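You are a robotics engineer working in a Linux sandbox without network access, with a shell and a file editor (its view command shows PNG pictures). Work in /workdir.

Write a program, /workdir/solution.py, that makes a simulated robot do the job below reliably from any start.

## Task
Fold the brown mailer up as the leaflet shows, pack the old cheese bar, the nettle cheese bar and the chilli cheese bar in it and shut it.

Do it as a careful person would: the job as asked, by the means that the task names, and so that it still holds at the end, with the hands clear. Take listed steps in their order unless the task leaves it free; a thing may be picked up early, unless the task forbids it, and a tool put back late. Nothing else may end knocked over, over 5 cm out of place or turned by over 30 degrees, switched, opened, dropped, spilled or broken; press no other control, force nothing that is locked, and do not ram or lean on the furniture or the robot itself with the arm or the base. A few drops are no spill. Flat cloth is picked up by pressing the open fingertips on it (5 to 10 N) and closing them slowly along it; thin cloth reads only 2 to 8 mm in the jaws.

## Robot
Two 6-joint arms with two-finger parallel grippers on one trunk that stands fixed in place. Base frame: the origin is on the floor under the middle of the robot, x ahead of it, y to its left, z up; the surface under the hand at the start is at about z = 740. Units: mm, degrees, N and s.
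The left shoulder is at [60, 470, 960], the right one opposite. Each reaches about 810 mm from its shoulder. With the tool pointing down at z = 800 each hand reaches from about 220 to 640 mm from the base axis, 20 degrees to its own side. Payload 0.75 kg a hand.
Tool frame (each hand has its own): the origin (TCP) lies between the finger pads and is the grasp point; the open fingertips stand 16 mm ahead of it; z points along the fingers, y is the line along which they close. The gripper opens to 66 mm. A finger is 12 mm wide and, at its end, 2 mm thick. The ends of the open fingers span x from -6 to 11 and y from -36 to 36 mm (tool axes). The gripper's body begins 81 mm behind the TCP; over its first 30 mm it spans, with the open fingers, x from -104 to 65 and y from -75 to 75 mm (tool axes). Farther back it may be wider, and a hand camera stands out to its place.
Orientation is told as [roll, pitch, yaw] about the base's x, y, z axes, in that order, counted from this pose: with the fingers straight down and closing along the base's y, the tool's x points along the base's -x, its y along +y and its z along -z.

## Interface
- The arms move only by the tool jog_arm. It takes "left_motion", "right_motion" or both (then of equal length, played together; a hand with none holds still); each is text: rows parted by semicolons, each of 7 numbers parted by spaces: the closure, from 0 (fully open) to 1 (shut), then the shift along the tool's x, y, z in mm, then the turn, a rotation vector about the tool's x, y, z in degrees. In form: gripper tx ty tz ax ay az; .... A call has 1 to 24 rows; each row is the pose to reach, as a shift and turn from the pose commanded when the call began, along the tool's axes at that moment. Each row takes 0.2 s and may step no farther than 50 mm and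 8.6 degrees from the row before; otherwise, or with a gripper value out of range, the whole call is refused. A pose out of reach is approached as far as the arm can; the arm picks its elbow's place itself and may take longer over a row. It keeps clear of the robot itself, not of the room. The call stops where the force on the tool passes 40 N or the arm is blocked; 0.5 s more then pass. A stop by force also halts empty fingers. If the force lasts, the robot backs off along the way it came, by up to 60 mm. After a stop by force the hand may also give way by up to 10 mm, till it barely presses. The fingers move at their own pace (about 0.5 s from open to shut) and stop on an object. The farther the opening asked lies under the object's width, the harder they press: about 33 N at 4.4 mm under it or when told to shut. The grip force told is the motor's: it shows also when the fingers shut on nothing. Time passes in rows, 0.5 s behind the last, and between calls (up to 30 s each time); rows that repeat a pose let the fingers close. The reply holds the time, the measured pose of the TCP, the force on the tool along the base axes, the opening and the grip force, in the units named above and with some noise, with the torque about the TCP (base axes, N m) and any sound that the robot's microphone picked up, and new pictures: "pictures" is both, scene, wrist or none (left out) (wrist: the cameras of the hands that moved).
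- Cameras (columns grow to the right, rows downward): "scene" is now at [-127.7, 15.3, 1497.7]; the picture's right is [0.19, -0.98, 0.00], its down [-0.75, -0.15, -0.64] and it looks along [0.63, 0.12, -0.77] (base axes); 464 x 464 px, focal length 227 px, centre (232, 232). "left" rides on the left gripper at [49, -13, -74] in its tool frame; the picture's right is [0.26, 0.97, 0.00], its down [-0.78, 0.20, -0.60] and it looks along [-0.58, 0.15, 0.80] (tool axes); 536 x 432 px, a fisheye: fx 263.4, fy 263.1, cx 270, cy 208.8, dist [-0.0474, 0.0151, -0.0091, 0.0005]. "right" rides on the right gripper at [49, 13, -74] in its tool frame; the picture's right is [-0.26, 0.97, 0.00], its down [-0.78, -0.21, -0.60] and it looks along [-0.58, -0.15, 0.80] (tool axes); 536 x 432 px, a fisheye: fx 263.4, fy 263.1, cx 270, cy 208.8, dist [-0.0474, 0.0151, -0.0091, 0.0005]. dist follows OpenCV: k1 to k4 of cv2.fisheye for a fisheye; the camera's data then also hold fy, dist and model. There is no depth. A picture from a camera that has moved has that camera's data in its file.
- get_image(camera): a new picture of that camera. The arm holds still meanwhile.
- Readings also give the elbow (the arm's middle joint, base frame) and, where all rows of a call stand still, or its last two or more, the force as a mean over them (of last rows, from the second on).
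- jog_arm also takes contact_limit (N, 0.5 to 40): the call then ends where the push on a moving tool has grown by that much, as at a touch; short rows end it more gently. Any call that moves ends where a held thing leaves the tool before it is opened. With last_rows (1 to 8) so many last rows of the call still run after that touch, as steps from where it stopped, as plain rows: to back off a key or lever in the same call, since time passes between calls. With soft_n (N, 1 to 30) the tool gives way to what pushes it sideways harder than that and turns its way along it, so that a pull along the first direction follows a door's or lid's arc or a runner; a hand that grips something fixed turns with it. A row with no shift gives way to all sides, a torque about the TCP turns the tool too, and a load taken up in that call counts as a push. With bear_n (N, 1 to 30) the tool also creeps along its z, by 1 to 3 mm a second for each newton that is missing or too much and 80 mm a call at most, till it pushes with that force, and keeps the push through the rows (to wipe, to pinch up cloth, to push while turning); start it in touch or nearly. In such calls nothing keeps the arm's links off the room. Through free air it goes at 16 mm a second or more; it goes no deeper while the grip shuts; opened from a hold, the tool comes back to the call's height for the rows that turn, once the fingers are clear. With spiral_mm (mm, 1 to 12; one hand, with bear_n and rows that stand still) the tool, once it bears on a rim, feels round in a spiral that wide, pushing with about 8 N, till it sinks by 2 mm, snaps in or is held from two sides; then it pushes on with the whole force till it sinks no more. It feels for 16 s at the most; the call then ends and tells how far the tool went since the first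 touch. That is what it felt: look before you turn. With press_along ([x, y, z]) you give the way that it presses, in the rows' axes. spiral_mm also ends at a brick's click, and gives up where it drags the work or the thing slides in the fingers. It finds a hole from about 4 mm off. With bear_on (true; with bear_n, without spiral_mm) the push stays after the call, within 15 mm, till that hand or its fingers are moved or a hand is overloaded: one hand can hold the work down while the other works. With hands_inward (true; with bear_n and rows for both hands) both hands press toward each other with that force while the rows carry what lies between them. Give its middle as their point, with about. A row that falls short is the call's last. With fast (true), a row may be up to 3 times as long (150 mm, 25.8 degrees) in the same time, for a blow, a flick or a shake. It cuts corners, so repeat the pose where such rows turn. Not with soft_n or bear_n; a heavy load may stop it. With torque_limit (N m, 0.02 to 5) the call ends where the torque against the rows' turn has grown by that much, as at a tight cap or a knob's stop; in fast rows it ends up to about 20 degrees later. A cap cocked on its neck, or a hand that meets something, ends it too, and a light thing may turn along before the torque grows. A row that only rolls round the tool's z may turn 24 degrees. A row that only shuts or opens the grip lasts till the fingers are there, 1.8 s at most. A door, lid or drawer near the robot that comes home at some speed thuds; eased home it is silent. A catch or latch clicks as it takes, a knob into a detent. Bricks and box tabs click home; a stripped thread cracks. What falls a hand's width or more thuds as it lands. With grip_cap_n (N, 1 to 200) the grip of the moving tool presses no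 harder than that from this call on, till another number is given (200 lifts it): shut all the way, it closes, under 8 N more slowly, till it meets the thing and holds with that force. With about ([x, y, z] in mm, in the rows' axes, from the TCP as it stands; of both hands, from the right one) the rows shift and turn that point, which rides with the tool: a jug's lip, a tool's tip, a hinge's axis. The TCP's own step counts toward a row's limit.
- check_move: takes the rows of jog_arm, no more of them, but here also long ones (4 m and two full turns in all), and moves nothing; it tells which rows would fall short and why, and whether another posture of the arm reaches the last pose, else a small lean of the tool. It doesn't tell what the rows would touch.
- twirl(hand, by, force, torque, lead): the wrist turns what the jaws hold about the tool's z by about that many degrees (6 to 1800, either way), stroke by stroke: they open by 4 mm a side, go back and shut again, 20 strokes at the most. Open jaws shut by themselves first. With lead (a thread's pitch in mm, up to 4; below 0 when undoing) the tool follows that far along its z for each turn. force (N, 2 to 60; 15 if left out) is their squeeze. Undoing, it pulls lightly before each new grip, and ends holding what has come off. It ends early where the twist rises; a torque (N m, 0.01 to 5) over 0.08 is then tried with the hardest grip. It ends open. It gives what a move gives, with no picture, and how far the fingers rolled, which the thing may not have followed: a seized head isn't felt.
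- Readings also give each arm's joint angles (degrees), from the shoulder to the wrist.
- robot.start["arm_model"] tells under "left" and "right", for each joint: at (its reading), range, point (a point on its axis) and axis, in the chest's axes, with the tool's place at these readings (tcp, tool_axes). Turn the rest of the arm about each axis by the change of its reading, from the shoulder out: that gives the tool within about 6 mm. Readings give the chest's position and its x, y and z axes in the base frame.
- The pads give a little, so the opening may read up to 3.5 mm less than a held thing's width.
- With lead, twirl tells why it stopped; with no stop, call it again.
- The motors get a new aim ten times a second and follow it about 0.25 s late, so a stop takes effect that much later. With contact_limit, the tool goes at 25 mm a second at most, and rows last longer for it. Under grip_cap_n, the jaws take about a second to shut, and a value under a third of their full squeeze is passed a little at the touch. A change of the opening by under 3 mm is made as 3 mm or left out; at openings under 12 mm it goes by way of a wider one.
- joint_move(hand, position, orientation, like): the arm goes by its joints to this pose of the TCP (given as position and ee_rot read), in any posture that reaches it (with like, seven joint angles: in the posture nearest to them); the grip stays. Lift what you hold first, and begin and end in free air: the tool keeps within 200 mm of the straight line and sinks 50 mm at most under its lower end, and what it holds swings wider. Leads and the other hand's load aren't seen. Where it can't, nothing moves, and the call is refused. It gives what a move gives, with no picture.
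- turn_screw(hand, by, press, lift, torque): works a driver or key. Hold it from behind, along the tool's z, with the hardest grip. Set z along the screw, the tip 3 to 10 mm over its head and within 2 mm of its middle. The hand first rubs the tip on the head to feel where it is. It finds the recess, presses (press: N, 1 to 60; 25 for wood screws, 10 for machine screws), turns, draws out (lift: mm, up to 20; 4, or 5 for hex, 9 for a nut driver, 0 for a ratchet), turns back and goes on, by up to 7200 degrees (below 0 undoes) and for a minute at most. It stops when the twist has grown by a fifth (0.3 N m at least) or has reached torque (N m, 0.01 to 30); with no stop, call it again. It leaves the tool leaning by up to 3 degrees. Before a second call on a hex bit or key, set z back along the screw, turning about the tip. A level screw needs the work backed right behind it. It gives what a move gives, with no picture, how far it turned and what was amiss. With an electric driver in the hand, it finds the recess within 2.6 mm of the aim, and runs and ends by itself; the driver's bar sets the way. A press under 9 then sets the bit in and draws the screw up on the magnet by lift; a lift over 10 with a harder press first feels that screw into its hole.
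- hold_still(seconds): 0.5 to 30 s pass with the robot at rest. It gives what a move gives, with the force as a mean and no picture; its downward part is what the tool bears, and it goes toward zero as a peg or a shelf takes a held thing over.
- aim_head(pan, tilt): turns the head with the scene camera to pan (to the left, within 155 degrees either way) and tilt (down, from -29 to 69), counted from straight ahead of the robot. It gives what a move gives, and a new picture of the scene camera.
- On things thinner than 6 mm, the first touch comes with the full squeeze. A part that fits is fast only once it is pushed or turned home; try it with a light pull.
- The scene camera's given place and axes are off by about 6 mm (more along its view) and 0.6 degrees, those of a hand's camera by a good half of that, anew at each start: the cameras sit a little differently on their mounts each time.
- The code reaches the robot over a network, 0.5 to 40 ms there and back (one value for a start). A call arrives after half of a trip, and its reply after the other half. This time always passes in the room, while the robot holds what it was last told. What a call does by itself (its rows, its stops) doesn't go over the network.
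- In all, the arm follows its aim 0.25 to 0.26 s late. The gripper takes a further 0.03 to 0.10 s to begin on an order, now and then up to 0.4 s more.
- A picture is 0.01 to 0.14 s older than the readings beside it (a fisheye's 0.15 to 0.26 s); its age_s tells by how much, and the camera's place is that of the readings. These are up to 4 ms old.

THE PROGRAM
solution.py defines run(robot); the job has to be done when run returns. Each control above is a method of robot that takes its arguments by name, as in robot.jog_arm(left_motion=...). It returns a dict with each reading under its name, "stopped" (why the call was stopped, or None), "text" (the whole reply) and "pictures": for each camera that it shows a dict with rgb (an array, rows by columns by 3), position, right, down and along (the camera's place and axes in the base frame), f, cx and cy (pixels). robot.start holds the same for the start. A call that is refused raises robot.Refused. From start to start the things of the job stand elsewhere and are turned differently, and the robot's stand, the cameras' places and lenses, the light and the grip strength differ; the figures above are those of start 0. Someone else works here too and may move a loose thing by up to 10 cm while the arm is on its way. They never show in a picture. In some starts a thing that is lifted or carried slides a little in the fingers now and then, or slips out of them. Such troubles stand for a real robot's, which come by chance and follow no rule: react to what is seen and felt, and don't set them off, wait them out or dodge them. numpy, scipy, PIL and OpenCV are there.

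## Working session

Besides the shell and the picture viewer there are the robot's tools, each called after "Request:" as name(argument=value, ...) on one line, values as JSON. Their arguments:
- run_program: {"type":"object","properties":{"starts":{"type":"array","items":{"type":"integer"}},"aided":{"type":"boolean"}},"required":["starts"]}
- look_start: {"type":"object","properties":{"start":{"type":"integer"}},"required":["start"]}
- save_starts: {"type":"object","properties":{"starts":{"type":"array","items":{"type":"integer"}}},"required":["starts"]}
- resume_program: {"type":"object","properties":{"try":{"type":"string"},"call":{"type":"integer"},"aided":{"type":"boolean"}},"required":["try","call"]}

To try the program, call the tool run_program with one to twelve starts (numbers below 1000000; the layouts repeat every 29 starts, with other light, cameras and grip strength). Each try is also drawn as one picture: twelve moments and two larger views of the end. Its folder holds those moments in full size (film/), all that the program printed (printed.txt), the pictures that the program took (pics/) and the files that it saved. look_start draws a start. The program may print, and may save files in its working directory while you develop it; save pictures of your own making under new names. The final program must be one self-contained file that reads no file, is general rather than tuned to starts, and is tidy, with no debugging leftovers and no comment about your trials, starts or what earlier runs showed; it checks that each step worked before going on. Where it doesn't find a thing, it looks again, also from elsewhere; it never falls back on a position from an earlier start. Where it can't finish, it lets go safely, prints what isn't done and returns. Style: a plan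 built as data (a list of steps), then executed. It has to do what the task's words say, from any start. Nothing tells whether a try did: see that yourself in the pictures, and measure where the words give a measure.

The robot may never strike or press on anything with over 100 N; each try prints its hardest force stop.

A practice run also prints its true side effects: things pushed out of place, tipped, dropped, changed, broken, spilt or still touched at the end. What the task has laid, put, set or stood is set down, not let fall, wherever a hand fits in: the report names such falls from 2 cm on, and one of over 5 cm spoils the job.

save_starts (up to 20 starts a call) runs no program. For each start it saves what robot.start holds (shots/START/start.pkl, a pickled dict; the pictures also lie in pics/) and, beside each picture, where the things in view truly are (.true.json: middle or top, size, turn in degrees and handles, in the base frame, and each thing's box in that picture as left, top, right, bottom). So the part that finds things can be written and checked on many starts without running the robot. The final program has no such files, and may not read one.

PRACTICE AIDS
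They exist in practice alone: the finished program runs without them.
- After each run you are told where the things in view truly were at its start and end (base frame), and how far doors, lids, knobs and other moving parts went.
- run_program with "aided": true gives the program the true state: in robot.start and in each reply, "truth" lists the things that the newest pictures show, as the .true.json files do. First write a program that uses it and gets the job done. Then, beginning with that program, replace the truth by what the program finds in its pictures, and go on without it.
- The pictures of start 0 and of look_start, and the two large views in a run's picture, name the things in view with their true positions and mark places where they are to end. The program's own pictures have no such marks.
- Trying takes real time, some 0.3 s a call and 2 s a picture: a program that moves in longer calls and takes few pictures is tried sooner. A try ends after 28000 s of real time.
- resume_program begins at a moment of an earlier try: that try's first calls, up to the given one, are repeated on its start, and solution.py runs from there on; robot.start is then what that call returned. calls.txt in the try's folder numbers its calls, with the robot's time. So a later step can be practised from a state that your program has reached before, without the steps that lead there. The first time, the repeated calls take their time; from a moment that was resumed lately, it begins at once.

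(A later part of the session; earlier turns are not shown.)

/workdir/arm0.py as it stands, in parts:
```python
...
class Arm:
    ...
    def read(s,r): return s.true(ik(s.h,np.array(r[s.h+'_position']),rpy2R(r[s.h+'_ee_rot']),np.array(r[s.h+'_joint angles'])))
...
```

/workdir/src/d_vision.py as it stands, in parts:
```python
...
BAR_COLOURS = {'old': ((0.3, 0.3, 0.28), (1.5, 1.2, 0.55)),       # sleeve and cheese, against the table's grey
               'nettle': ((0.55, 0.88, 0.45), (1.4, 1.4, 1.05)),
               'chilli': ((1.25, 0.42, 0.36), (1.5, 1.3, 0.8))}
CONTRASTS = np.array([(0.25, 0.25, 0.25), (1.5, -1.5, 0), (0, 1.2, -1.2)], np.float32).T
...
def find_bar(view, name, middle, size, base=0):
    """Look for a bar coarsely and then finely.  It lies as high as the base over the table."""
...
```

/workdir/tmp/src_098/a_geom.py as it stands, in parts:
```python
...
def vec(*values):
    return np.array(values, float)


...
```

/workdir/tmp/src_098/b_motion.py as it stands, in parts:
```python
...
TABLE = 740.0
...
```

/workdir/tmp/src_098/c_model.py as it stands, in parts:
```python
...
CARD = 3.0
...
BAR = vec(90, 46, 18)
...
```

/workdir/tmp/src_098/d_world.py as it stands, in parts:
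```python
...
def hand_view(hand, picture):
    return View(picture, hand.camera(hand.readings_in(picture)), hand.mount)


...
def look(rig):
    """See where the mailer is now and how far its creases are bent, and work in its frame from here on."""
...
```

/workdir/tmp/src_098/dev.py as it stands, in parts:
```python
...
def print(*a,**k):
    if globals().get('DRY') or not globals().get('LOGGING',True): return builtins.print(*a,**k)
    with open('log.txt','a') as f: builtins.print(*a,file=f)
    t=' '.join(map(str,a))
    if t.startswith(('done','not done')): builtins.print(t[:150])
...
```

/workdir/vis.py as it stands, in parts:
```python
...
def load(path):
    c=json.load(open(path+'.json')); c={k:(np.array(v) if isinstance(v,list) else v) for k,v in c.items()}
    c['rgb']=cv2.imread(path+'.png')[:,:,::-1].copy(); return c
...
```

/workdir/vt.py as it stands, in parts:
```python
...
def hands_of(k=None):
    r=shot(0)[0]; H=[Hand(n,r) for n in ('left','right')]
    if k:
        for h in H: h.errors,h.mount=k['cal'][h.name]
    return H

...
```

```bash
cd /workdir; cat src/g_close.py; grep -n "^def \|^[A-Z_]* =" src/e_fold.py; sed -n '/^def hold_side/,/^def [a-z_]*(.*):$/p' src/e_fold.py | head -5
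```

```text
# ---------------------------------------------------------------- the lid

SHUT = 84.5         # the lid's crease is bent at least so far when the lid is home
LID_TOP = 62.2      # over the table, when it is shut


def hold_side(rig, goal=None):
    """Grip the far side wall with the far hand, and hold the box down or move it to a place."""
    turn, spot = leaning(180, 15, 180), vec(-37, -100, 42)
    ways = [Way(at=spot + (-8, 0, 30), gap=34, time=0.6), Way(at=spot), Way(gap=9, grip=0, time=1.0)]
    ways += [Way(push=(0, 0, -8))] if goal is None else [Way(time=0.6), Way(at=spot, turn=turn, place=goal, time=3), Way(time=0.6)]
    rig.jump(rig.far, Way(at=spot + (-20, -20, 50), turn=turn, finger=0), ways)
    rig.move(far=ways)


def let_side_go(rig):
    rig.move(far=[Way(gap=34, push=(0, 0, 0), time=0.6), Way(time=0.4), Way(by=(-12, 0, 40)), Way(by=(-5, -150, 40), speed=150)])


def crease(rig, flap, spot, axes, angle, dwell):
    """Grip a flap of the lid by its faces and roll it round its crease, which leaves the lid upright."""
    def roll(bend, out=0):
        angles = {**rig.angles, flap: bend}
        angles['lid'] = angles.get('lid', 0) + bend / 30
        turn = folded(angles)[flap][0] @ axes
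        return Way(at=on(flap, angles, *spot) - out * turn[:, 2], turn=turn, finger=0)

    start, rest = rig.angles.get(flap, 0), 0.58 * angle - 4
    bend = [roll(step) for step in np.linspace(start, angle, 6)]
    rig.jump(rig.near, roll(start, 60), bend)
    rig.expect({flap: rest})
    rig.move([Way(gap=46, time=0.6), bend[0], Way(gap=CARD, grip=0, time=1.0), Way()])
    say(rig, 'clamp')
    rig.move(bend[1:] + [Way(time=dwell)])
    say(rig, 'bent')
    rig.move([roll((angle + rest) / 2), roll(rest), Way(gap=36, time=0.6), roll(rest, 55)])
    say(rig, 'off')


def bend_flaps(rig):
    """Bend the near wing in, and the tuck too if it is still straight, while the far hand holds the box."""
    hold_side(rig)
    if rig.angles['tuck'] < 45:
        crease(rig, 'tuck', (TUCK_X + 20, 66), aimed(vec(-cos(65), -sin(65), 0), vec(sin(65), -cos(65), 0)), 112, 3)
    if rig.angles['wing', 1] < 30:
        crease(rig, ('wing', 1), (175, WING_Y + 22), aimed(vec(-cos(64), -sin(64), 0), vec(-1, 0, 0)), 82, 0.4)
    if rig.angles['wing', 1] < 79:
        squeeze_wing(rig, 152)
    let_side_go(rig)


def squeeze_wing(rig, over):
    """Take the wing on round its crease with the front finger, the other one backing the lid."""
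    turn = leaning(90, 62, -90)

    def poke(wing, force=0):
        angles = {**rig.angles, ('wing', 1): wing}
        at = on(('wing', 1), angles, 172, WING_Y + 36, -1)
        axes, shift = folded(angles)['lid']
        gap = min((at - shift) @ axes[:, 2] + np.interp(wing, (90, 120), (14, 0)), OPEN) if wing > 60 else 50
        return Way(at=at + (np.interp(wing, (50, 80, 110), (0, -5, 0)), 0, 0), turn=turn, finger=-1, gap=gap, push=(0, -force, 0), speed=50)

    start = poke(rig.angles['wing', 1] - 12)
    ways = [poke(wing, np.interp(wing, (50, 90, 150), (0, 3, 2))) for wing in np.linspace(55, over, 6)]
    rig.jump(rig.near, Way(at=start.at + (0, 50, 15), turn=turn, finger=-1), ways)
    rig.expect({('wing', 1): 92})
    rig.move([Way(gap=50, time=0.6), start] + ways)
    say(rig, 'over')
    rig.wait(8)
    rig.move([poke(wing) for wing in (130, 110, 90, 75)] + [Way(by=(0, 70, 30))])
    say(rig, 'off')


def over_lid(tilt):
    return rot(0, tilt, 0) @ leaning(90, 25, 90)


def wedge(rig, lid, tuck, reach, force, slack=0):
    """The way point with the front fingertip on the tuck and the other one behind the lid."""
    angles = {**rig.angles, 'lid': lid, 'tuck': tuck}
    turn = over_lid(-lid / 3)
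    front = on('tuck', angles, TUCK_X + reach, 20, -0.5)
    axes, shift = folded(angles)['lid']
    gap = (front - shift) @ axes[:, 2] / (turn[:, 1] @ axes[:, 2]) + slack
    return Way(at=front, turn=turn, finger=1, gap=min(gap, OPEN), push=(0, 0, -force), speed=35)


def enter_wedge(rig, ways, then):
    """Come down astride the crease between the lid and the tuck."""
    rig.jump(rig.far, Way(at=(0, -250, 145), finger=0))
    rig.jump(rig.near, Way(at=ways[0].at + (0, 20, 40), turn=ways[0].turn, finger=1), ways + then)
    rig.move([Way(gap=ways[0].gap, time=0.6)] + ways)
    say(rig, 'in')
    if np.linalg.norm(rig.miss(rig.near)) > 14:
        raise Trouble('the fingers have caught on the lid')


def squeeze_tuck(rig):
    """Bend the tuck on till it stays square to the lid."""
    lid = rig.angles['lid']
    over = [wedge(rig, lid, 122, 36, 4, 6), wedge(rig, lid, 135, 36, 4), wedge(rig, lid, 152, 36, 4)]
    rig.expect({'tuck': 90, 'lid': lid})
    enter_wedge(rig, [wedge(rig, lid + 2, 65, 36, 0, 28), wedge(rig, lid + 1, 90, 36, 2, 28), wedge(rig, lid, 110, 36, 4, 22)], over)
    rig.move(over)
    say(rig, 'over')
    rig.wait(8)
    rig.move([wedge(rig, lid, 125, 36, 0, 14), wedge(rig, lid, 100, 36, 0, 28), Way(by=(0, 10, 45)), Way(by=(0, 120, 0), speed=150)])
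    say(rig, 'off')


def leave_lid(rig, force):
    """Hold the lid down till its crease has set, wedge its tuck against the front wall and lift the finger off briskly."""
    rig.move([Way(push=(0, 0, -force), time=0.6)])
    rig.wait(10)
    rig.move([Way(push=(-force / 5, 0, -force), time=0.8), Way(time=0.4)])
    say(rig, 'pressed')
    rig.move([Way(by=(-5, 0, 30), push=(0, 0, 0), speed=400), Way(by=(0, 150, 55), speed=150)])
    say(rig, 'off')


def tuck_in(rig):
    """Take the lid down with the back finger while the front one steers the tuck into the box."""
    def rock(z, tilt, gap, force):
        return Way(at=(-10, 20, z), turn=over_lid(tilt), finger=-1, gap=gap, push=(0, 0, -force), time=1.0)

    rig.use(rig.scene.place, -1 if rig.scene.place[2] > 0 else 1)       # the other hand's wrist would run out of turn
    start = np.clip(rig.angles['lid'], 0, 58)
    carry = [wedge(rig, lid, 116, 29, 2.5) for lid in (start, 20, 40, 55, 65, 73) if lid >= start]
    down = [rock(76, -9, 50, 3), rock(69, 1, 64, 5), rock(LID_TOP, 7, OPEN, 9)]       # the front finger stays above the wall
    rig.expect({'lid': 90, 'tuck': 90})
    enter_wedge(rig, [wedge(rig, start, 88, 29, 0, 28), wedge(rig, start, 112, 29, 2, 18)], carry + down)
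    rig.move(carry)
    say(rig, 'carried')
    rig.move(down)
    leave_lid(rig, 11)


def press_lid(rig):
    """Press the lid home with the shut fingers if it has sprung up again."""
    if rig.angles['lid'] > SHUT:
        return
    spot = vec(-24, 10, LID_TOP)
    above = spot + (0, 0, 18 + 85 * cos(min(rig.angles['lid'], 90)) / sin(rig.angles['lid']))
    rig.jump(rig.near, Way(at=above + (0, 20, 20), turn=leaning(90, 15, 90), finger=0), [Way(at=spot)])
    rig.expect({'lid': 90, 'tuck': 90})
    rig.move([Way(at=above, gap=0, time=0.8), Way(at=spot, push=(0, 0, -5), speed=20)])
    leave_lid(rig, 16)


3:BENCH = vec(383, 10, 0)     # where the box is made up
4:TOUCH_HEIGHT = CARD - 0.7   # of a fingertip that presses on the flat card
7:def ready(rig, hand, turn, then=(), x=-30):
12:def hold_floor(rig, near=(), x=-8, y=-42, turn=leaning(-110, 19, 180), gap=0, force=24):
23:def let_floor_go():
28:def pinch_up(rig, flap, crease, toward, yaw, length, angle, grip=13, back=0):
58:def ear_grip(wall, ear, slant):
64:def on_ear(wall, ear, z=CARD / 2):
68:def slide_route(start, goal):
75:def slide(rig, goal, x, y, yaw, gauge=False):
97:def raise_back(rig):
144:def raise_front(rig):
169:EAR_POKES = {'back': ((98, 114), (48, 51), (91, 120), (26, 26), (43, 43)),
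173:def fold_ear(rig, wall, over):
193:def fold_ears(rig):
202:def stand_walls(rig):
219:SIDE_X = -25        # where along a side wall the fingers work
220:ASTRIDE = leaning(90, -3) @ rot(0, -17, 0)
223:def side_angles(outer, top, inner):
227:def straddle(lean, y, z, press, clear=-0.5, drag=-1.5):
235:def curl_side(rig, then):
254:def lift_side(rig, then):
268:def roll_side(rig):
291:def sink_tabs(rig):
304:def press_ridge(rig):
317:def side_stands(rig):
321:def side_holds(rig):
```

```bash
cd /workdir; cat /tmp/bash_jobs.1000/eabf969f7294/stdout; grep -H "slip\|left the tool\|leaves\|slid" runs/*/log.txt | grep -v "^.*:[0-9]" | cut -c1-200; sed -n '/^class Rig/,$p' src/b_motion.py
```

```text
runs/074_start3/log.txt:pack the nettle cheese bar: stopped in row 5 (left hand): the held thing left the tool; the commanded pose is now the measured one
runs/074_start7/log.txt:pack the nettle cheese bar: stopped in row 5 (left hand): the held thing left the tool; the commanded pose is now the measured one
runs/078_start13/log.txt:pack the old cheese bar: stopped in row 5 (left hand): the held thing left the tool; the commanded pose is now the measured one
runs/078_start4/log.txt:lay the blank out: stopped in row 5 (right hand): the held thing left the tool; the commanded pose is now the measured one
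runs/078_start9/log.txt:lay the blank out: stopped in row 5 (left hand): the held thing left the tool; the commanded pose is now the measured one
runs/082_start21/log.txt:lay the blank out: stopped in row 5 (right hand): the held thing left the tool; the commanded pose is now the measured one
runs/082_start21/log.txt:pack the nettle cheese bar: stopped (left hand): the held thing left the tool; the commanded pose is now the measured one
runs/082_start26/log.txt:pack the chilli cheese bar: stopped (right hand): the held thing left the tool; the commanded pose is now the measured one
runs/093_start40/log.txt:   > 307.6 M373,-2 y2 z742 t0 Rbe=4 b=72 f=17 [301. -43. 774.] [ 0.  1. -1.] op49.9 ff0  stopped in row 3 (right hand): the held thing left the tool; the commanded pose is now
runs/098_start67/log.txt:lay the blank out: stopped (left hand): the held thing left the tool; the commanded pose is now the measured one
runs/098_start67/log.txt:pack the chilli cheese bar: stopped in row 6 (right hand): the held thing left the tool; the commanded pose is now the measured one
runs/098_start77/log.txt:pack the chilli cheese bar: stopped in row 5 (right hand): the held thing left the tool; the commanded pose is now the measured one
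class Rig:
    """Both hands, moved in a frame on the table that may be mirrored."""

    def __init__(self, robot, scene):
        self.robot, self.scene = robot, scene
        self.reply = robot.start
        self.hands = {1: Hand('left', self.reply), -1: Hand('right', self.reply)}
        self.head = np.zeros(3), np.eye(3)      # how the head's camera sits off its told place
        self.learnt = False                     # whether the arms' errors are known
        self.lead = 1                           # the side of the hand that raises the walls
        self.views, self.sounds = [], []        # of the last look, and what has been heard
        self.use((0, 0, 0), 1)

    def use(self, place, side):
        """Work in the frame at (x, y, yaw), with the hand of that side as the near one."""
        self.side = side
        self.mirror = np.diag([1.0, side, 1.0])
        self.origin, self.axes = self.frame(place)
        self.near, self.far = self.hands[side], self.hands[-side]

    @property
    def angles(self):
        """The creases' angles, with the near side's panels named as the left ones."""
        return {self.flap(name): self.scene.angles.get(name, 0) for name in PANELS}

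    def flap(self, name):
        return name if isinstance(name, str) else (name[0], name[1] * self.side)

    def expect(self, angles):
        """Note the angles that the next motion should leave some creases at."""
        for name, angle in angles.items():
            if self.flap(name) not in self.scene.fixed:
                self.scene.before.setdefault(self.flap(name), self.scene.angles.get(self.flap(name), 0))
                self.scene.angles[self.flap(name)] = angle

    def fix(self, angles):
        """Note that some creases are locked at these angles from now on."""
        for name, angle in angles.items():
            self.scene.before.pop(self.flap(name), None)
            self.scene.angles[self.flap(name)] = angle
            self.scene.fixed.add(self.flap(name))

    def frame(self, place):
        return vec(place[0], place[1], TABLE), rot(0, 0, place[2]) @ self.mirror

    def target(self, aim, way):
        """The aim that a way point sets, coming from the given one."""
        origin, axes = (self.origin, self.axes) if way.place is None else self.frame(way.place)
        finger = aim.finger if way.finger is None else way.finger * self.side
        tool = aim.tool if way.turn is None else axes @ way.turn @ self.mirror
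        gap = aim.gap if way.gap is None else way.gap
        grip = way.grip if way.grip is not None else aim.grip if way.gap is None else gap
        push = aim.push if way.push is None else axes @ way.push
        tip = aim.tcp + aim.tool @ fingertip(finger, aim.gap) if way.at is None else origin + axes @ way.at
        if way.by is not None:
            tip = tip + axes @ way.by
        return Aim(tip - tool @ fingertip(finger, gap), tool, finger, gap, grip, push)

    def path(self, aim, ways):
        """The aims, one a row, that lead through the way points."""
        aims = []
        for way in ways:
            end = self.target(aim, way)
            start = aim.tcp + aim.tool @ fingertip(end.finger, aim.gap)
            turn = rotvec(aim.tool.T @ end.tool)
            time = max(way.time, np.linalg.norm(turn) / 33,
                       np.linalg.norm(end.tip - start) / way.speed + np.linalg.norm(end.push - aim.push) / 60)
            for t in np.linspace(0, 1, int(np.ceil(time / ROW_TIME - 1e-6)) + 1)[1:]:
                tool = aim.tool @ rot(*turn * t)
                gap = aim.gap + t * (end.gap - aim.gap)
                tcp = start + t * (end.tip - start) - tool @ fingertip(end.finger, gap)
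                aims.append(Aim(tcp, tool, end.finger, gap, aim.grip + t * (end.grip - aim.grip),
                                aim.push + t * (end.push - aim.push)))
            aim = end
        return aims

    def hear(self, reply):
        self.reply = reply
        if reply.get('heard'):
            self.sounds.append(str(reply['heard']))
        return reply

    def move(self, near=(), far=(), carrying=False, **options):
        """Take the hands through their way points at the same time."""
        paths = {hand: self.path(hand.aim, ways) for hand, ways in ((self.near, near), (self.far, far)) if ways}
        count = max(map(len, paths.values()))
        rows = {hand: [(aim.grip, *hand.follow(aim)) for aim in aims + aims[-1:] * (count - len(aims))]
                for hand, aims in paths.items()}
        first = 0
        while first < count:
            motions = {hand.name + '_motion': hand.spell(rows[hand][first:first + 24]) for hand in rows}
            stop = self.hear(self.robot.jog_arm(**motions, **options))['stopped']
            if not stop:
                first += 24
            elif 'left the tool' in stop and not carrying:      # a flap has slid along the fingers
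                first += int(re.search(r'row (\d+)', stop)[1])
                for hand in rows:
                    hand.command = chain(hand.side, hand.joints(self.reply))[:2]
                    rows[hand][first:first] = [(rows[hand][first - 1][0], *halfway(hand.command, rows[hand][first - 1][1:])),
                                               rows[hand][first - 1]]
                count += 2
            else:
                for hand in rows:
                    hand.settle(self.reply)
                raise Trouble(stop)

    def press(self, hand, force):
        """Feel with a light push where the surface under a fingertip is, then press on it; stay under the robot's force stop."""
        role = 'near' if hand is self.near else 'far'
        self.move(**{role: [Way(push=(0, 0, -10)), Way(time=0.4)]})
        rise = np.clip(self.tip(hand)[2] - (hand.aim.tip[2] - TABLE), -5, 5)
        spare = SAFE_READING - np.linalg.norm(self.reply[hand.name + '_wrist_force']) + 1.5 * rise
        self.move(**{role: [Way(by=(0, 0, rise), push=(0, 0, -min(force, 10 + spare)), time=0.4)]})

    def insist(self, most=10):
        """Push harder where the near fingertip is held back from its aim, up to a force."""
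        hand = self.near
        for _ in range(3):
            miss = self.miss(hand)
            if np.linalg.norm(miss) < 1.5:
                break
            push = hand.aim.push + 0.9 * np.linalg.solve(compliance(hand.side, hand.q), self.axes @ miss)
            self.move([Way(push=self.axes.T @ push * min(1, most / np.linalg.norm(push)), time=0.4)])

    def jump(self, hand, way, then=()):
        """Go through free air by the joints, in the posture that best suits the way points to come."""
        aim = self.target(hand.aim, way)
        aim.gap, aim.grip, aim.push = hand.aim.gap, hand.aim.grip, np.zeros(3)
        aims = [aim] + self.path(aim, then)
        q = self.posture(hand, aims)
        if q is None:
            q = self.posture(hand, aims, -LEEWAY)
        if q is None:
            raise Trouble(f'the {hand.name} hand cannot reach')
        for stop in self.route(hand, q):
            for leg in np.linspace(hand.q, stop, 2 + int(np.abs(stop - hand.q).max() / LEG))[1:]:
                self.swing(hand, leg)
        hand.aim = aim

    def obstacles(self, hand, but=None):
        other = self.hands[-hand.side].aim
        return np.concatenate([self.scene.points(but), outline_points(other.tcp, other.tool)])

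    def route(self, hand, goal):
        """Joint readings to pass through so that the hand reaches the goal without touching anything."""
        points = self.obstacles(hand)

        def free(q):
            return clearance(*hand.true_pose(q), hand.aim.gap, points, bool(hand.load))

        def shifted(q, *shift):
            tcp, tool = hand.true_pose(q)
            options = hand.readings_for(tcp + shift, tool)
            moved = nearest(options, q) if options else q
            return moved if room(moved) > 2 else q

        def least(stops):
            legs = zip([hand.q] + stops, stops)
            return min(free(q) for a, b in legs for q in np.linspace(a, b, 3 + int(np.abs(b - a).max() / 4))[1:-1])

        turning_over = goal[5] * hand.q[5] < 0 and np.abs(goal - hand.q).max() > 20
        aside = vec(*ASIDE, (goal[4] + hand.q[4]) / 2, np.sign(goal[5]) * 8 if turning_over else goal[5], (goal[6] + hand.q[6]) / 2)
        shifts = [None] + [(x, hand.side * y, z) for x, y, z in ((0, 0, 60), (-20, 90, 40), (-30, 40, 150), (-60, 170, 120))]
        choices = sorted(itertools.product(range(len(shifts)), range(len(shifts)), (1,) if turning_over else (0, 1)),
                         key=lambda choice: choice[0] + choice[1] + 3 * choice[2])
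        wanted, best = min(20, free(hand.q), free(goal)) - 2, (-np.inf, None)
        for first, last, detour in choices:
            stops = [shifted(hand.q, *shifts[first])] if first else []
            stops += [aside] * detour + ([shifted(goal, *shifts[last])] if last else []) + [goal]
            best = max(best, (least(stops), stops), key=lambda rated: rated[0])
            if best[0] >= wanted:
                break
        return best[1]

    def swing(self, hand, q, splits=3):
        """Go straight to these joint readings, in shorter legs if the robot asks for that."""
        goal = q - deflection(hand.side, q, np.zeros(3), np.zeros(3))
        tcp, tool = chain(hand.side, goal)[:2]
        angles = Rotation.from_matrix(tool @ DOWN).as_euler('xyz', degrees=True)
        try:
            self.hear(self.robot.joint_move(hand=hand.name, position=tcp.tolist(), orientation=angles.tolist(),
                                            like=goal.tolist()))
        except self.robot.Refused as refusal:
            if not splits:
                raise Trouble(f'the {hand.name} arm found no way: {refusal}')
            self.swing(hand, (hand.q + q) / 2, splits - 1)
            return self.swing(hand, q, splits - 1)
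        if self.reply['stopped']:
            hand.settle(self.reply)
            raise Trouble(self.reply['stopped'])
        hand.q, hand.command, hand.slack = q, (tcp, tool), np.zeros(7)
        hand.aim = Aim(*hand.true_pose(q), gap=hand.aim.gap, grip=hand.aim.grip)

    @staticmethod
    def stretch(hand, aim):
        """How far the wrist is from the shoulder."""
        return np.linalg.norm(aim.tcp - HAND * aim.tool[:, 2] - SHOULDER[hand.side])

    @staticmethod
    def posture(hand, aims, margin=3):
        """Joint readings for the first aim from which all of them can be followed, or None."""
        options = [hand.readings_for(aim.tcp, aim.tool) for aim in aims]
        if not all(options):
            return None
        for start in options[0]:
            track = [start]
            for choice in options[1:]:
                track.append(track[-1] + wrap(nearest(choice, track[-1]) - track[-1]))
            if min(map(room, track)) > margin:
                return limited(start)
        return None

    def wait(self, seconds):
        self.hear(self.robot.hold_still(seconds=seconds))

    def opening(self, hand):
        return self.reply[hand.name + '_opening']

    def tip(self, hand):
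        """Where the fingertip that is being moved has got to."""
        tcp, tool = hand.true_pose(hand.joints(self.reply))
        return self.axes.T @ (tcp + tool @ fingertip(hand.aim.finger, self.opening(hand)) - self.origin)

    def miss(self, hand):
        """The way from that fingertip to its aim."""
        return self.axes.T @ (hand.aim.tip - self.origin) - self.tip(hand)
```

```bash
cd /workdir; cat /tmp/bash_jobs.1000/eabf969f7294/stdout; sed -n 1,168p src/e_fold.py; grep -n -B3 -A22 "== .*raise the front" runs/098_start60/log.txt | head -60
```

```text
runs/098_start59 252: 0.5 Rbe-0 m0.97>0.93 | 0.5 t-0 m0.97>0.89 | 0.6 l0 m0.97>0.93 | 0.6 Rfe1 m0.95>0.89 | 0.8 Lbe-3 m0.94>0.86 | 0.3 Ro-1 m0.94>0.90 | 0.4 f-1 m0.94>0.88 | 0.2 Lfe-2 m0.94>0.90 | 0.1 Ro-1 m0.93>0.90 | 0.2 Ro-0 m0.95>0.94 | 0.2 Ro-1 m0.94>0.91 | 0.2 Rfe0 m0.95>0.92 | 0.1 Ri-2 m0.94>0.93 | 0.1 Lfe-0 m0.92>0.91 | 0.1 Li1 m0.92>0.91 | 0.2 Lbe1 m0.90>0.91 | 0.1 Lw-0 m0.92>0.91 | 0.2 t-0 m0.93>0.94 o0.69>0.55 | 0.2 Lw-0 m0.93>0.92 o0.68>0.56 n0.54>0.37 | 0.1 Lw-0 m0.92>0.92 o0.68>0.57 n0.46>0.26 c0.77>0.74 | 0.1 Lw3 m0.95>0.95 | 0.2 Lw-0 m0.96>0.95 | 0.1 t1 m0.97>0.97 | 0.5 t10 m0.80>0.84 | 0.5 l-0 m0.78>0.83 | bar n 0.75>0.74 d2.0 | bar c 0.86>0.84 d0.0 | bar o 0.80>0.77 d0.0 | bar n 0.76>0.78 d0.0 | bar c 0.86>0.86 d0.0
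runs/098_start62 252: 0.5 Rw-0 m0.97>0.94 | 0.4 Rbe-1 m0.97>0.95 | 0.5 Rw-1 m0.97>0.91 | 0.4 Rbe-1 m0.97>0.94 | 0.5 Rbe-0 m0.98>0.92 | 0.3 Rw-0 m0.98>0.90 | 0.2 Lfe-0 m0.93>0.91 | 0.5 Lo1 m0.95>0.90 | 0.1 Ro-0 m0.94>0.92 | 0.2 Lo0 m0.95>0.92 | 0.1 Lfe-0 m0.97>0.95 | 0.4 Lo0 m0.96>0.92 | 0.1 Lo0 m0.96>0.93 | 0.4 Ri-73 m0.93>0.90 | 0.1 Lo0 m0.93>0.91 | 0.3 Li4 m0.92>0.89 | 0.1 Lbe1 m0.93>0.92 | 0.1 Lw0 m0.92>0.92 | 0.2 l-0 m0.92>0.91 o0.68>0.55 | 0.2 l-0 m0.94>0.92 o0.67>0.57 n0.62>0.52 | 0.1 Lw0 m0.92>0.92 o0.67>0.58 n0.59>0.50 c0.77>0.73 | 0.1 t1 m0.94>0.94 | 0.1 t1 m0.92>0.91 | 0.1 t-0 m0.97>0.96 | 0.2 t-3 m0.90>0.89 | 0.1 Rw0 m0.90>0.87 | bar o 0.81>0.73 d0.0 | bar c 0.87>0.83 d0.0 | bar n 0.79>0.78 d2.5 | bar o 0.84>0.78 d1.7 | bar n 0.82>0.80 d1.1 | bar c 0.87>0.84 d0.0
runs/098_start68 252: 0.2 Rbe-0 m0.98>0.96 | 0.2 Rw-1 m0.96>0.94 | 0.5 Rfe0 m0.97>0.92 | 0.1 Rbe-0 m0.97>0.96 | 0.6 Rbe-1 m0.98>0.94 | 0.6 Lo0 m0.97>0.95 | 0.3 l-1 m0.96>0.93 | 0.4 f-1 m0.96>0.93 | 0.4 Lo1 m0.95>0.93 | 0.3 Lfe2 m0.95>0.94 | 0.1 Lbe-0 m0.96>0.95 | 0.2 Lo0 m0.97>0.93 | 0.2 Lo1 m0.96>0.95 | 0.2 Ri11 m0.94>0.92 | 0.2 Lo0 m0.95>0.92 | 0.1 Li3 m0.92>0.91 | 0.1 Lfe0 m0.94>0.93 | 0.1 Lw0 m0.93>0.92 | 0.2 Lw1 m0.93>0.92 o0.71>0.60 | 0.2 l-0 m0.93>0.91 o0.71>0.59 n0.61>0.51 | 0.1 Lw0 m0.94>0.94 o0.68>0.58 n0.58>0.50 c0.75>0.72 | 0.2 t2 m0.93>0.95 | 0.4 t2 m0.96>0.95 | 0.2 Lw0 m0.97>0.96 | 0.2 t-3 m0.90>0.90 | 0.2 Rw0 m0.89>0.88 | bar o 0.87>0.83 d0.0 | bar n 0.80>0.75 d0.0 | bar c 0.89>0.84 d2.0 | bar o 0.84>0.78 d2.2 | bar n 0.77>0.72 d0.0 | bar c 0.88>0.84 d0.0
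runs/098_start76 275: 0.4 f-0 m0.98>0.73 | 0.5 t-0 m0.97>0.75 | 0.1 Rfe-0 m0.96>0.66 | 0.2 Ro-1 m0.97>0.71 | 0.3 Rw-1 m0.96>0.85 | 0.1 Ro-1 m0.95>0.76 | 0.3 f-1 m0.95>0.73 | 0.1 Lfe-2 m0.95>0.80 | 0.1 Ro-1 m0.93>0.83 | 0.2 Ro-1 m0.96>0.89 | 0.2 Rfe1 m0.94>0.92 | 0.2 Rfe1 m0.96>0.91 | 0.4 Rt11 m0.92>0.87 | 0.3 l0 m0.93>0.87 | 0.1 Li4 m0.93>0.90 | 0.4 Lbe-0 m0.93>0.91 | 0.3 Rw0 m0.91>0.91 | 0.3 f0 m0.93>0.93 o0.67>0.55 | 0.4 l0 m0.92>0.92 o0.68>0.56 n0.61>0.51 | 0.4 t-0 m0.94>0.93 o0.68>0.55 n0.59>0.46 c0.75>0.70 | 0.3 t1 m0.94>0.91 | 0.1 t1 m0.95>0.94 | 0.3 t1 m0.96>0.96 | 0.3 t1 m0.80>0.84 | 0.2 l0 m0.78>0.85 | bar o 0.81>0.60 d0.0 | bar n 0.81>0.80 d0.0 | bar o 0.82>0.73 d0.0 | bar n 0.80>0.77 d2.0 | bar c 0.85>0.83 d1.0
# ---------------------------------------------------------------- folding

BENCH = vec(383, 10, 0)     # where the box is made up
TOUCH_HEIGHT = CARD - 0.7   # of a fingertip that presses on the flat card


def ready(rig, hand, turn, then=(), x=-30):
    """Turn a hand the way it is needed, out on its own side where there is room for that."""
    rig.jump(hand, Way(at=(x, 270 if hand is rig.near else -270, 120), turn=turn, finger=0), then)


def hold_floor(rig, near=(), x=-8, y=-42, turn=leaning(-110, 19, 180), gap=0, force=24):
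    """Press the floor panel on the table with the far hand, while the near one goes through some way points."""
    spot = vec(x, y, CARD)
    ready(rig, rig.far, rot(0, 0, -25) @ turn)
    rig.move(near, [Way(at=spot + (-12, -30, 90), turn=turn, gap=gap, speed=150), Way(at=spot + (0, 0, 9), speed=120), Way(at=spot, speed=25)])
    rig.press(rig.far, force)
    say(rig, 'hold', rig.far)
    if rig.tip(rig.far)[2] > CARD + 9:
        raise Trouble('the holding fingers did not get down on the floor panel')


def let_floor_go():
    return [Way(push=(0, 0, 0)), Way(by=(0, -4, 15)), Way(by=(-12, -26, 75), speed=150),
            Way(at=(-30, -270, 120), turn=leaning(-110, 16, 155), speed=150)]


def pinch_up(rig, flap, crease, toward, yaw, length, angle, grip=13, back=0):
    """Bend a flat flap up a little: one finger presses by its crease, the other takes its edge along."""
    def raised():
        return on(flap, rig.angles, *vec(*crease) + length * vec(cos(toward), sin(toward)), 0)[2] > 8

    spot = vec(*crease, CARD) - 3.5 * vec(cos(toward), sin(toward), 0)
    finger = -1 if cos(yaw + 90 - toward) > 0 else 1
    level, tipped = (leaning(toward, lean) @ DOWN @ leaning(180, back, yaw) for lean in (2, -angle))
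    for _ in range(3):
        if raised():
            return
        ready(rig, rig.near, level, [Way(at=spot, turn=tipped, finger=finger)])
        rig.move([Way(at=spot + (0, 0, 75), finger=finger, gap=OPEN, speed=150), Way(at=spot + (0, 0, 25), turn=level, speed=120),
                  Way(at=spot + (0, 0, 6)), Way(at=spot, speed=20)])
        rig.press(rig.near, 11 + grip)
        rig.move([Way(gap=length + 1, grip=length - 9), Way()], grip_cap_n=grip)
        say(rig, 'pinch')
        rig.move([Way(turn=tipped, time=angle / 9)])
        if rig.opening(rig.near) > length - 7:
            rig.expect({flap: angle / 2})
            rig.wait(4)
        say(rig, 'lifted')
        rig.move([Way(), Way(push=(0, 0, -6), time=0.4)], grip_cap_n=2)
        rig.move([Way(gap=OPEN, time=0.4), Way(push=(0, 0, 0), time=0.4), Way(by=(0, 0, 25))], grip_cap_n=200)
        rig.move([Way(by=(0, 40, 70), speed=150)])
        look(rig)
    if not raised():
        raise Trouble('a flap would not come up')


def ear_grip(wall, ear, slant):
    """Tool axes with the pads flat on the left back ear and the fingers slanting toward its lower edge."""
    turn = folded({'back': wall, ('back ear', 1): ear})['back ear', 1][0]
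    return turn @ aimed(vec(-sin(slant), -cos(slant), 0), vec(-cos(slant), sin(slant), 0))


def on_ear(wall, ear, z=CARD / 2):
    return on(('back ear', 1), {'back': wall, ('back ear', 1): ear}, 87, 126, z)


def slide_route(start, goal):
    """The places that the blank passes through; it is drawn away from the leaflet before it is turned."""
    corner = vec(min(start[0], goal[0]), *start[1:])
    steps = 2 + int(abs(goal[2] - start[2]) / 12)
    return [start] + [corner] * bool(start[0] - corner[0] > 15) + list(np.linspace(corner, goal, steps)[1:])


def slide(rig, goal, x, y, yaw, gauge=False):
    """Drag the mailer over the table with a fingertip on a flat flap of each side; the touch can gauge the fingertips' true height."""
    route, ways = slide_route(rig.scene.place, goal), {}
    rig.use((0, 0, 0), 1)
    for side, hand in rig.hands.items():
        spots = [placed(vec(x, side * y, CARD), place) - rig.origin for place in route]
        ways[side] = [Way(at=spots[0] + (0, 0, 8), gap=0, time=0.8), Way(at=spots[0], time=0.4), Way(push=(0, 0, -13), time=0.4)]
        for here, there, shift in zip(route, route[1:], np.diff(spots, axis=0)):
            ways[side] += [Way(push=8 * shift / max(np.linalg.norm(shift), 10) + (0, 0, -13), time=0.4),
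                           Way(by=shift, speed=500, time=0.6 + np.abs((there - here) * (1, 1, 2)).max() / 40)]
        ways[side] += [Way(time=0.4), Way(push=(0, 0, 0), time=0.6), Way(by=(0, side * 30, 70), gap=OPEN, time=0.6)]
        rig.jump(hand, Way(at=spots[0] + (0, side * 20, 70), turn=leaning(side * 115, 25, side * yaw), finger=0), ways[side])
    rig.move(ways[1][:3] + [Way()], ways[-1][:3] + [Way()])
    if gauge:
        for hand in rig.hands.values():
            hand.drop = np.clip(hand.drop + rig.tip(hand)[2] - TOUCH_HEIGHT, -2, 6)
    print('   drop', [round(hand.drop, 1) for hand in rig.hands.values()])
    rig.move(ways[1][3:], ways[-1][3:])
    rig.scene.place = goal
    say(rig, 'slid')


def raise_back(rig):
    """Grip the back ear and swing the back wall up with it; once the lid is off the table, move the blank farther out."""
    def roll(wall, ear, press, **more):
        return Way(at=on_ear(wall, ear), turn=ear_grip(wall, ear, slant), finger=0, push=(0, 0, -press), **more)

    if rig.angles['back'] < 25 and not within_reach(rig):
        lay_out(rig)
        laid_out(rig)
    slant, goal, holding = 40, BENCH * (1, rig.side, 1), leaning(-90, 30, 90)
    x = np.clip(279 - rig.scene.place[0], -20, -4)      # keeps the holding hand off the robot's base
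    clamp = [Way(gap=CARD, grip=0, time=1.2), Way()]
    over = [roll(100, -5, 0), roll(120, -7, 2), roll(135, -13, 5), roll(149, -22, 10)]
    if rig.angles['back'] < 25:
        pinch_up(rig, ('back ear', 1), (87, EAR_Y), 90, 0, 55, 34, grip=8)
        up = [roll(25, 36, 0), roll(50, 12, 2), roll(72, -12, 3), roll(76, -5, 2)]
        grip = [Way(at=(96, 168, 12)), Way(at=(96, 162, 3), speed=40), Way(at=(94, 114, 3), speed=50),
                Way(at=on_ear(0, 48, -0.5), turn=ear_grip(0, 48, slant))]
        start = Way(at=(96, 175, 60), turn=ear_grip(0, 40, 0), finger=1)
    else:
        up = [roll(76, -5, 2)]
        grip = [Way(gap=46, time=0.6), Way(), roll(rig.angles['back'], rig.angles['back ear', 1], 0)]
        start = Way(at=grip[-1].at - 60 * grip[-1].turn[:, 2], turn=grip[-1].turn, finger=0)
    rig.jump(rig.near, start, grip + up + [roll(149, -22, 0, place=goal)])
    hold_floor(rig, grip[:2], x, 0, holding, 36, 18)
    rig.expect({'back': 84, ('back ear', 1): 5})
    rig.move(grip[2:] + clamp)
    say(rig, 'clamped')
    if not 0.5 < rig.opening(rig.near) < 8:
        raise Trouble('the fingers missed the ear')
    rig.move(up)
    say(rig, 'up')
    shift = rig.axes.T @ vec(*goal[:2] - rig.origin[:2], 0)
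    rig.move([Way(time=0.6), roll(76, -5, 2, place=goal, time=2.4), Way(time=0.6)],
             [Way(push=9 * shift / max(np.linalg.norm(shift), 15) + (0, 0, -11), time=0.6),
              Way(at=(x, 0, CARD), turn=holding, place=goal, time=2.4), Way(push=(0, 0, -10), time=0.6)])
    rig.scene.place = goal
    rig.use(goal, rig.side)
    say(rig, 'moved')
    rig.move(far=let_floor_go())
    rig.move(over)
    rig.wait(9)
    say(rig, 'dwell')
    rig.move([roll(130, -10, 0), roll(110, 0, 0), roll(93, 5, 0)])
    rig.move([Way(gap=30, time=1.0), Way(by=-60 * ear_grip(90, 0, slant)[:, 2]), Way(by=(0, 40, 50))])
    say(rig, 'off')


def raise_front(rig):
    """Hook a finger under the front wall and sweep it up, well past upright since it springs back."""
    def hook(wall, force=0, off=0):
        turn = rot(-min(25, wall / 3), 0, 0) @ leaning(180, 12, 87)
        edge = on('front', {'front': wall}, -119, 35, -off) + np.interp(wall, (45, 74), (16, 11)) * turn[:, 2]
        face = on('front', {'front': wall}, -WALL_X - 49, 35, -off)
        return Way(at=edge if wall < 75 else face, turn=turn, finger=1, gap=np.interp(wall, (75, 120), (OPEN, 45)),
                   push=force * vec(sin(wall), 0, cos(wall)) + (np.interp(wall, (12, 20, 45, 70), (0, 5, 5, 0)), 0, 0), speed=40)

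    pinch_up(rig, 'front', (-WALL_X, 35), 180, 90, 60, 27)
    angle = rig.angles['front']
    start = hook(angle)
    under = start.at if angle > 25 else vec(start.at[0], 35, 2.5)
    sweep = [hook(wall, wall / 24) for wall in (20, 30, 45, 60, 74, 90, 105, 120, 135, 146) if wall > angle + 3]
    rig.jump(rig.near, Way(at=under + (-12, 0, 55), turn=start.turn, finger=1), sweep)
    hold_floor(rig, [Way(at=under + (-12, 0, 25)), Way(at=under + (-9, 0, 0), speed=40)], 28, -36, leaning(-149, 22, 180))
    rig.expect({'front': 85, ('front ear', 1): -11, ('front ear', -1): -11})
    rig.move([Way(at=under, speed=25)] + sweep)
    say(rig, 'over')
    rig.wait(9)
    rig.move([hook(wall, (wall - 85) / 12) for wall in (130, 115, 100, 85)] + [hook(85, 0, 10)])
    rig.move([Way(by=(-10, 20, 60)), Way(by=(0, 120, 30), speed=150)], let_floor_go())
    say(rig, 'off')


34-292 dwell 40,124,24 e-0,4,-1 F5,-2,3 op2 Lbe=-16 M370,16 y-6 z743 t1 b=142
35-298 off 55,212,118 e-1,0,-2 F6,-1,-5 op30 Lbe=4 M375,11 y-2 z742 t0
36-319 LOOK 372,8,-2 d-0.3,-0.7,-0.4 m0.93/1147 b=82? Lbe=4
37:== 319 raise the front wall lead 1
38-330 pinch -56,35,3 e-2,0,-0 F-4,5,25 op60 b=82
39-338 lifted -56,35,3 e-6,1,0 F-3,4,26 op50 f=7
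40-352 LOOK 374,8,-2 d-0.8,-1.1,-0.2 m0.94/1145 f=7?
41-363 pinch -56,35,3 e-2,0,-0 F-3,4,24 op60 M377,11 y-2 z742 t0 b=80
42-raise the front wall: stopped in row 15 (left hand): the force on the tool passed its limit at 40 N (the readings are from after the stop); the commanded pose is now the measured one
43-385 LOOK 376,7,-2 d-0.8,-0.6,-0.4 m0.95/1151 
44:== 385 raise the front wall lead 1
45-400 hold 28,-36,4 e1,2,-0 F5,9,19 op0 M380,10 y-2 z741 t0 f=11
46-405 over -19,35,30 e-1,-2,4 F-10,5,13 op45 Lfe=-8 M383,8 y-3 z741 t0 Rfe=-8 f=140
47-420 off -85,175,139 e-1,-0,0 F4,-4,-4 op61 Lfe=-5 Rfe=-5
48-436 LOOK 380,5,-4 d-0.8,-0.8,-0.5 m0.94/1110 f=85? Lfe=-8(-5) Rfe=-8(-5)
49-== 436 fold the left ears in lead 1
50-450 hold -26,-42,3 e-1,1,-0 F1,0,24 op0 f=83
51-458 over 36,67,32 e2,-0,4 F-4,4,5 op0 Lbe=142 b=71
52-469 off 25,198,109 e1,1,-0 F7,-2,-5 op0 Lbe=85
53-478 over -34,72,32 e-4,-3,0 F-6,4,1 op0 Lfe=146 f=75
54-489 off -26,196,107 e0,-0,-1 F7,-3,-3 op0 Lfe=87
55-506 LOOK 380,5,-3 d-0.3,-0.7,-0.4 m0.95/1184 Lfe=85 Lbe=82(85)
56-== 506 fold the right ears in lead 1
57-520 hold -26,-42,4 e-0,1,-0 F4,4,20 op0
58-528 over 41,67,35 e5,-0,3 F-4,4,4 op0 Rbe=148 b=68
59-540 off 30,198,114 e-1,1,-1 F6,-3,-6 op0 Rbe=88
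60-548 over -39,72,35 e-4,-1,2 F-4,4,3 op0 Rfe=147 f=74
61-560 off -31,196,112 e0,1,1 F5,-4,-4 op0 Rfe=88
62-578 LOOK 379,6,-3 d-0.8,-0.4,-0.4 m0.95/1241 Rfe=88 Rbe=86
63-== 578 stand the walls upright lead 1
64-593 hold -8,-42,3 e0,2,0 F3,5,21 op0
65-598 front -90,140,85 e-0,-1,1 F3,-4,-5 op0 f=85
66-605 back 85,190,110 e1,2,-1 F6,-3,-5 op0 Rw=2 b=83
```

```bash
cd /workdir; cat > t_box.py <<'E'
exec(open('vt.py').read())
import glob
from multiprocessing import Pool
GROUND=[0.9]
def bar_pattern(name, step, label, white):
    x, y = np.meshgrid(np.arange(-54, 54.1), np.arange(-33, 33.1), indexing='ij')
    image = np.full((*x.shape, 3), GROUND[0], np.float32)
    image[(np.abs(x) <= BAR[0] / 2) & (np.abs(y) <= BAR[1] / 2)] = BAR_COLOURS[name][1]
    image[(np.abs(x) <= 32) & (np.abs(y) <= BAR[1] / 2)] = BAR_COLOURS[name][0]
    if label is not None:
        image[(np.abs(x) <= 25) & (np.abs(y - label) <= 15)] = 1.25
    return cv2.GaussianBlur(np.minimum(image, white), (0, 0), step)[::step, ::step] @ CONTRASTS
def boost(p,h,level): return dict(p,rgb=np.clip(p['rgb'].astype(np.float32)*level/(255/hand_view(h,p).white).mean(),0,255).round().astype(np.uint8))
def one(d):
    out=[]; done=set()
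    for f in sorted(glob.glob(d+'/keep*look.pkl')):
        k=pickle.load(open(f,'rb')); n=len(k['packed'])
        if k['angles'].get(('inner',1),0)<80 or k['angles'].get(('inner',-1),0)<80 or n in done or k['angles'].get('tuck',0)>20: continue
        done.add(n); H=hands_of(k)*2; P=k['data'][0]
        for lv in (0,250):
            V=[hand_view(h,boost(p,h,lv) if lv else p) for h,p in zip(H,P)]
            for gi,g in enumerate((0.9,(1.0,0.8,0.58))):
                GROUND[0]=g
                for b in list(BAR_COLOURS)[max(n-1,0):n+1]:
                    out.append((lv,gi,b,b in k['packed'],max(find_bar(v,b,vec(*k['place'][:2],TABLE),150,CARD)[0] for v in V)))
    return out
if __name__=='__main__':
    with Pool(2) as P: R=sum(P.map(one,['runs/098_start%d'%s for s in (58,59,60,62,66,68,69,71,76)]),[])
    for lv in (0,250):
        for gi in (0,1):
            print(lv,gi,*['%s true %.2f-%.2f false<=%.2f |'%(b,min(t),max(t),max(f)) for b in BAR_COLOURS for t,f in [[[r[4] for r in R if r[:4]==(lv,gi,b,w)] for w in (True,False)]]])
E
time python3 t_box.py
```

```text
0 0 old true 0.66-0.71 false<=0.42 | nettle true 0.59-0.63 false<=0.47 | chilli true 0.73-0.77 false<=0.37 |
0 1 old true 0.66-0.72 false<=0.47 | nettle true 0.59-0.69 false<=0.41 | chilli true 0.69-0.74 false<=0.34 |
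250 0 old true 0.53-0.63 false<=0.45 | nettle true 0.44-0.53 false<=0.26 | chilli true 0.69-0.74 false<=0.41 |
250 1 old true 0.62-0.65 false<=0.50 | nettle true 0.51-0.65 false<=0.27 | chilli true 0.64-0.72 false<=0.36 |
real	0m49.543s
user	1m27.244s
sys	0m0.724s
```

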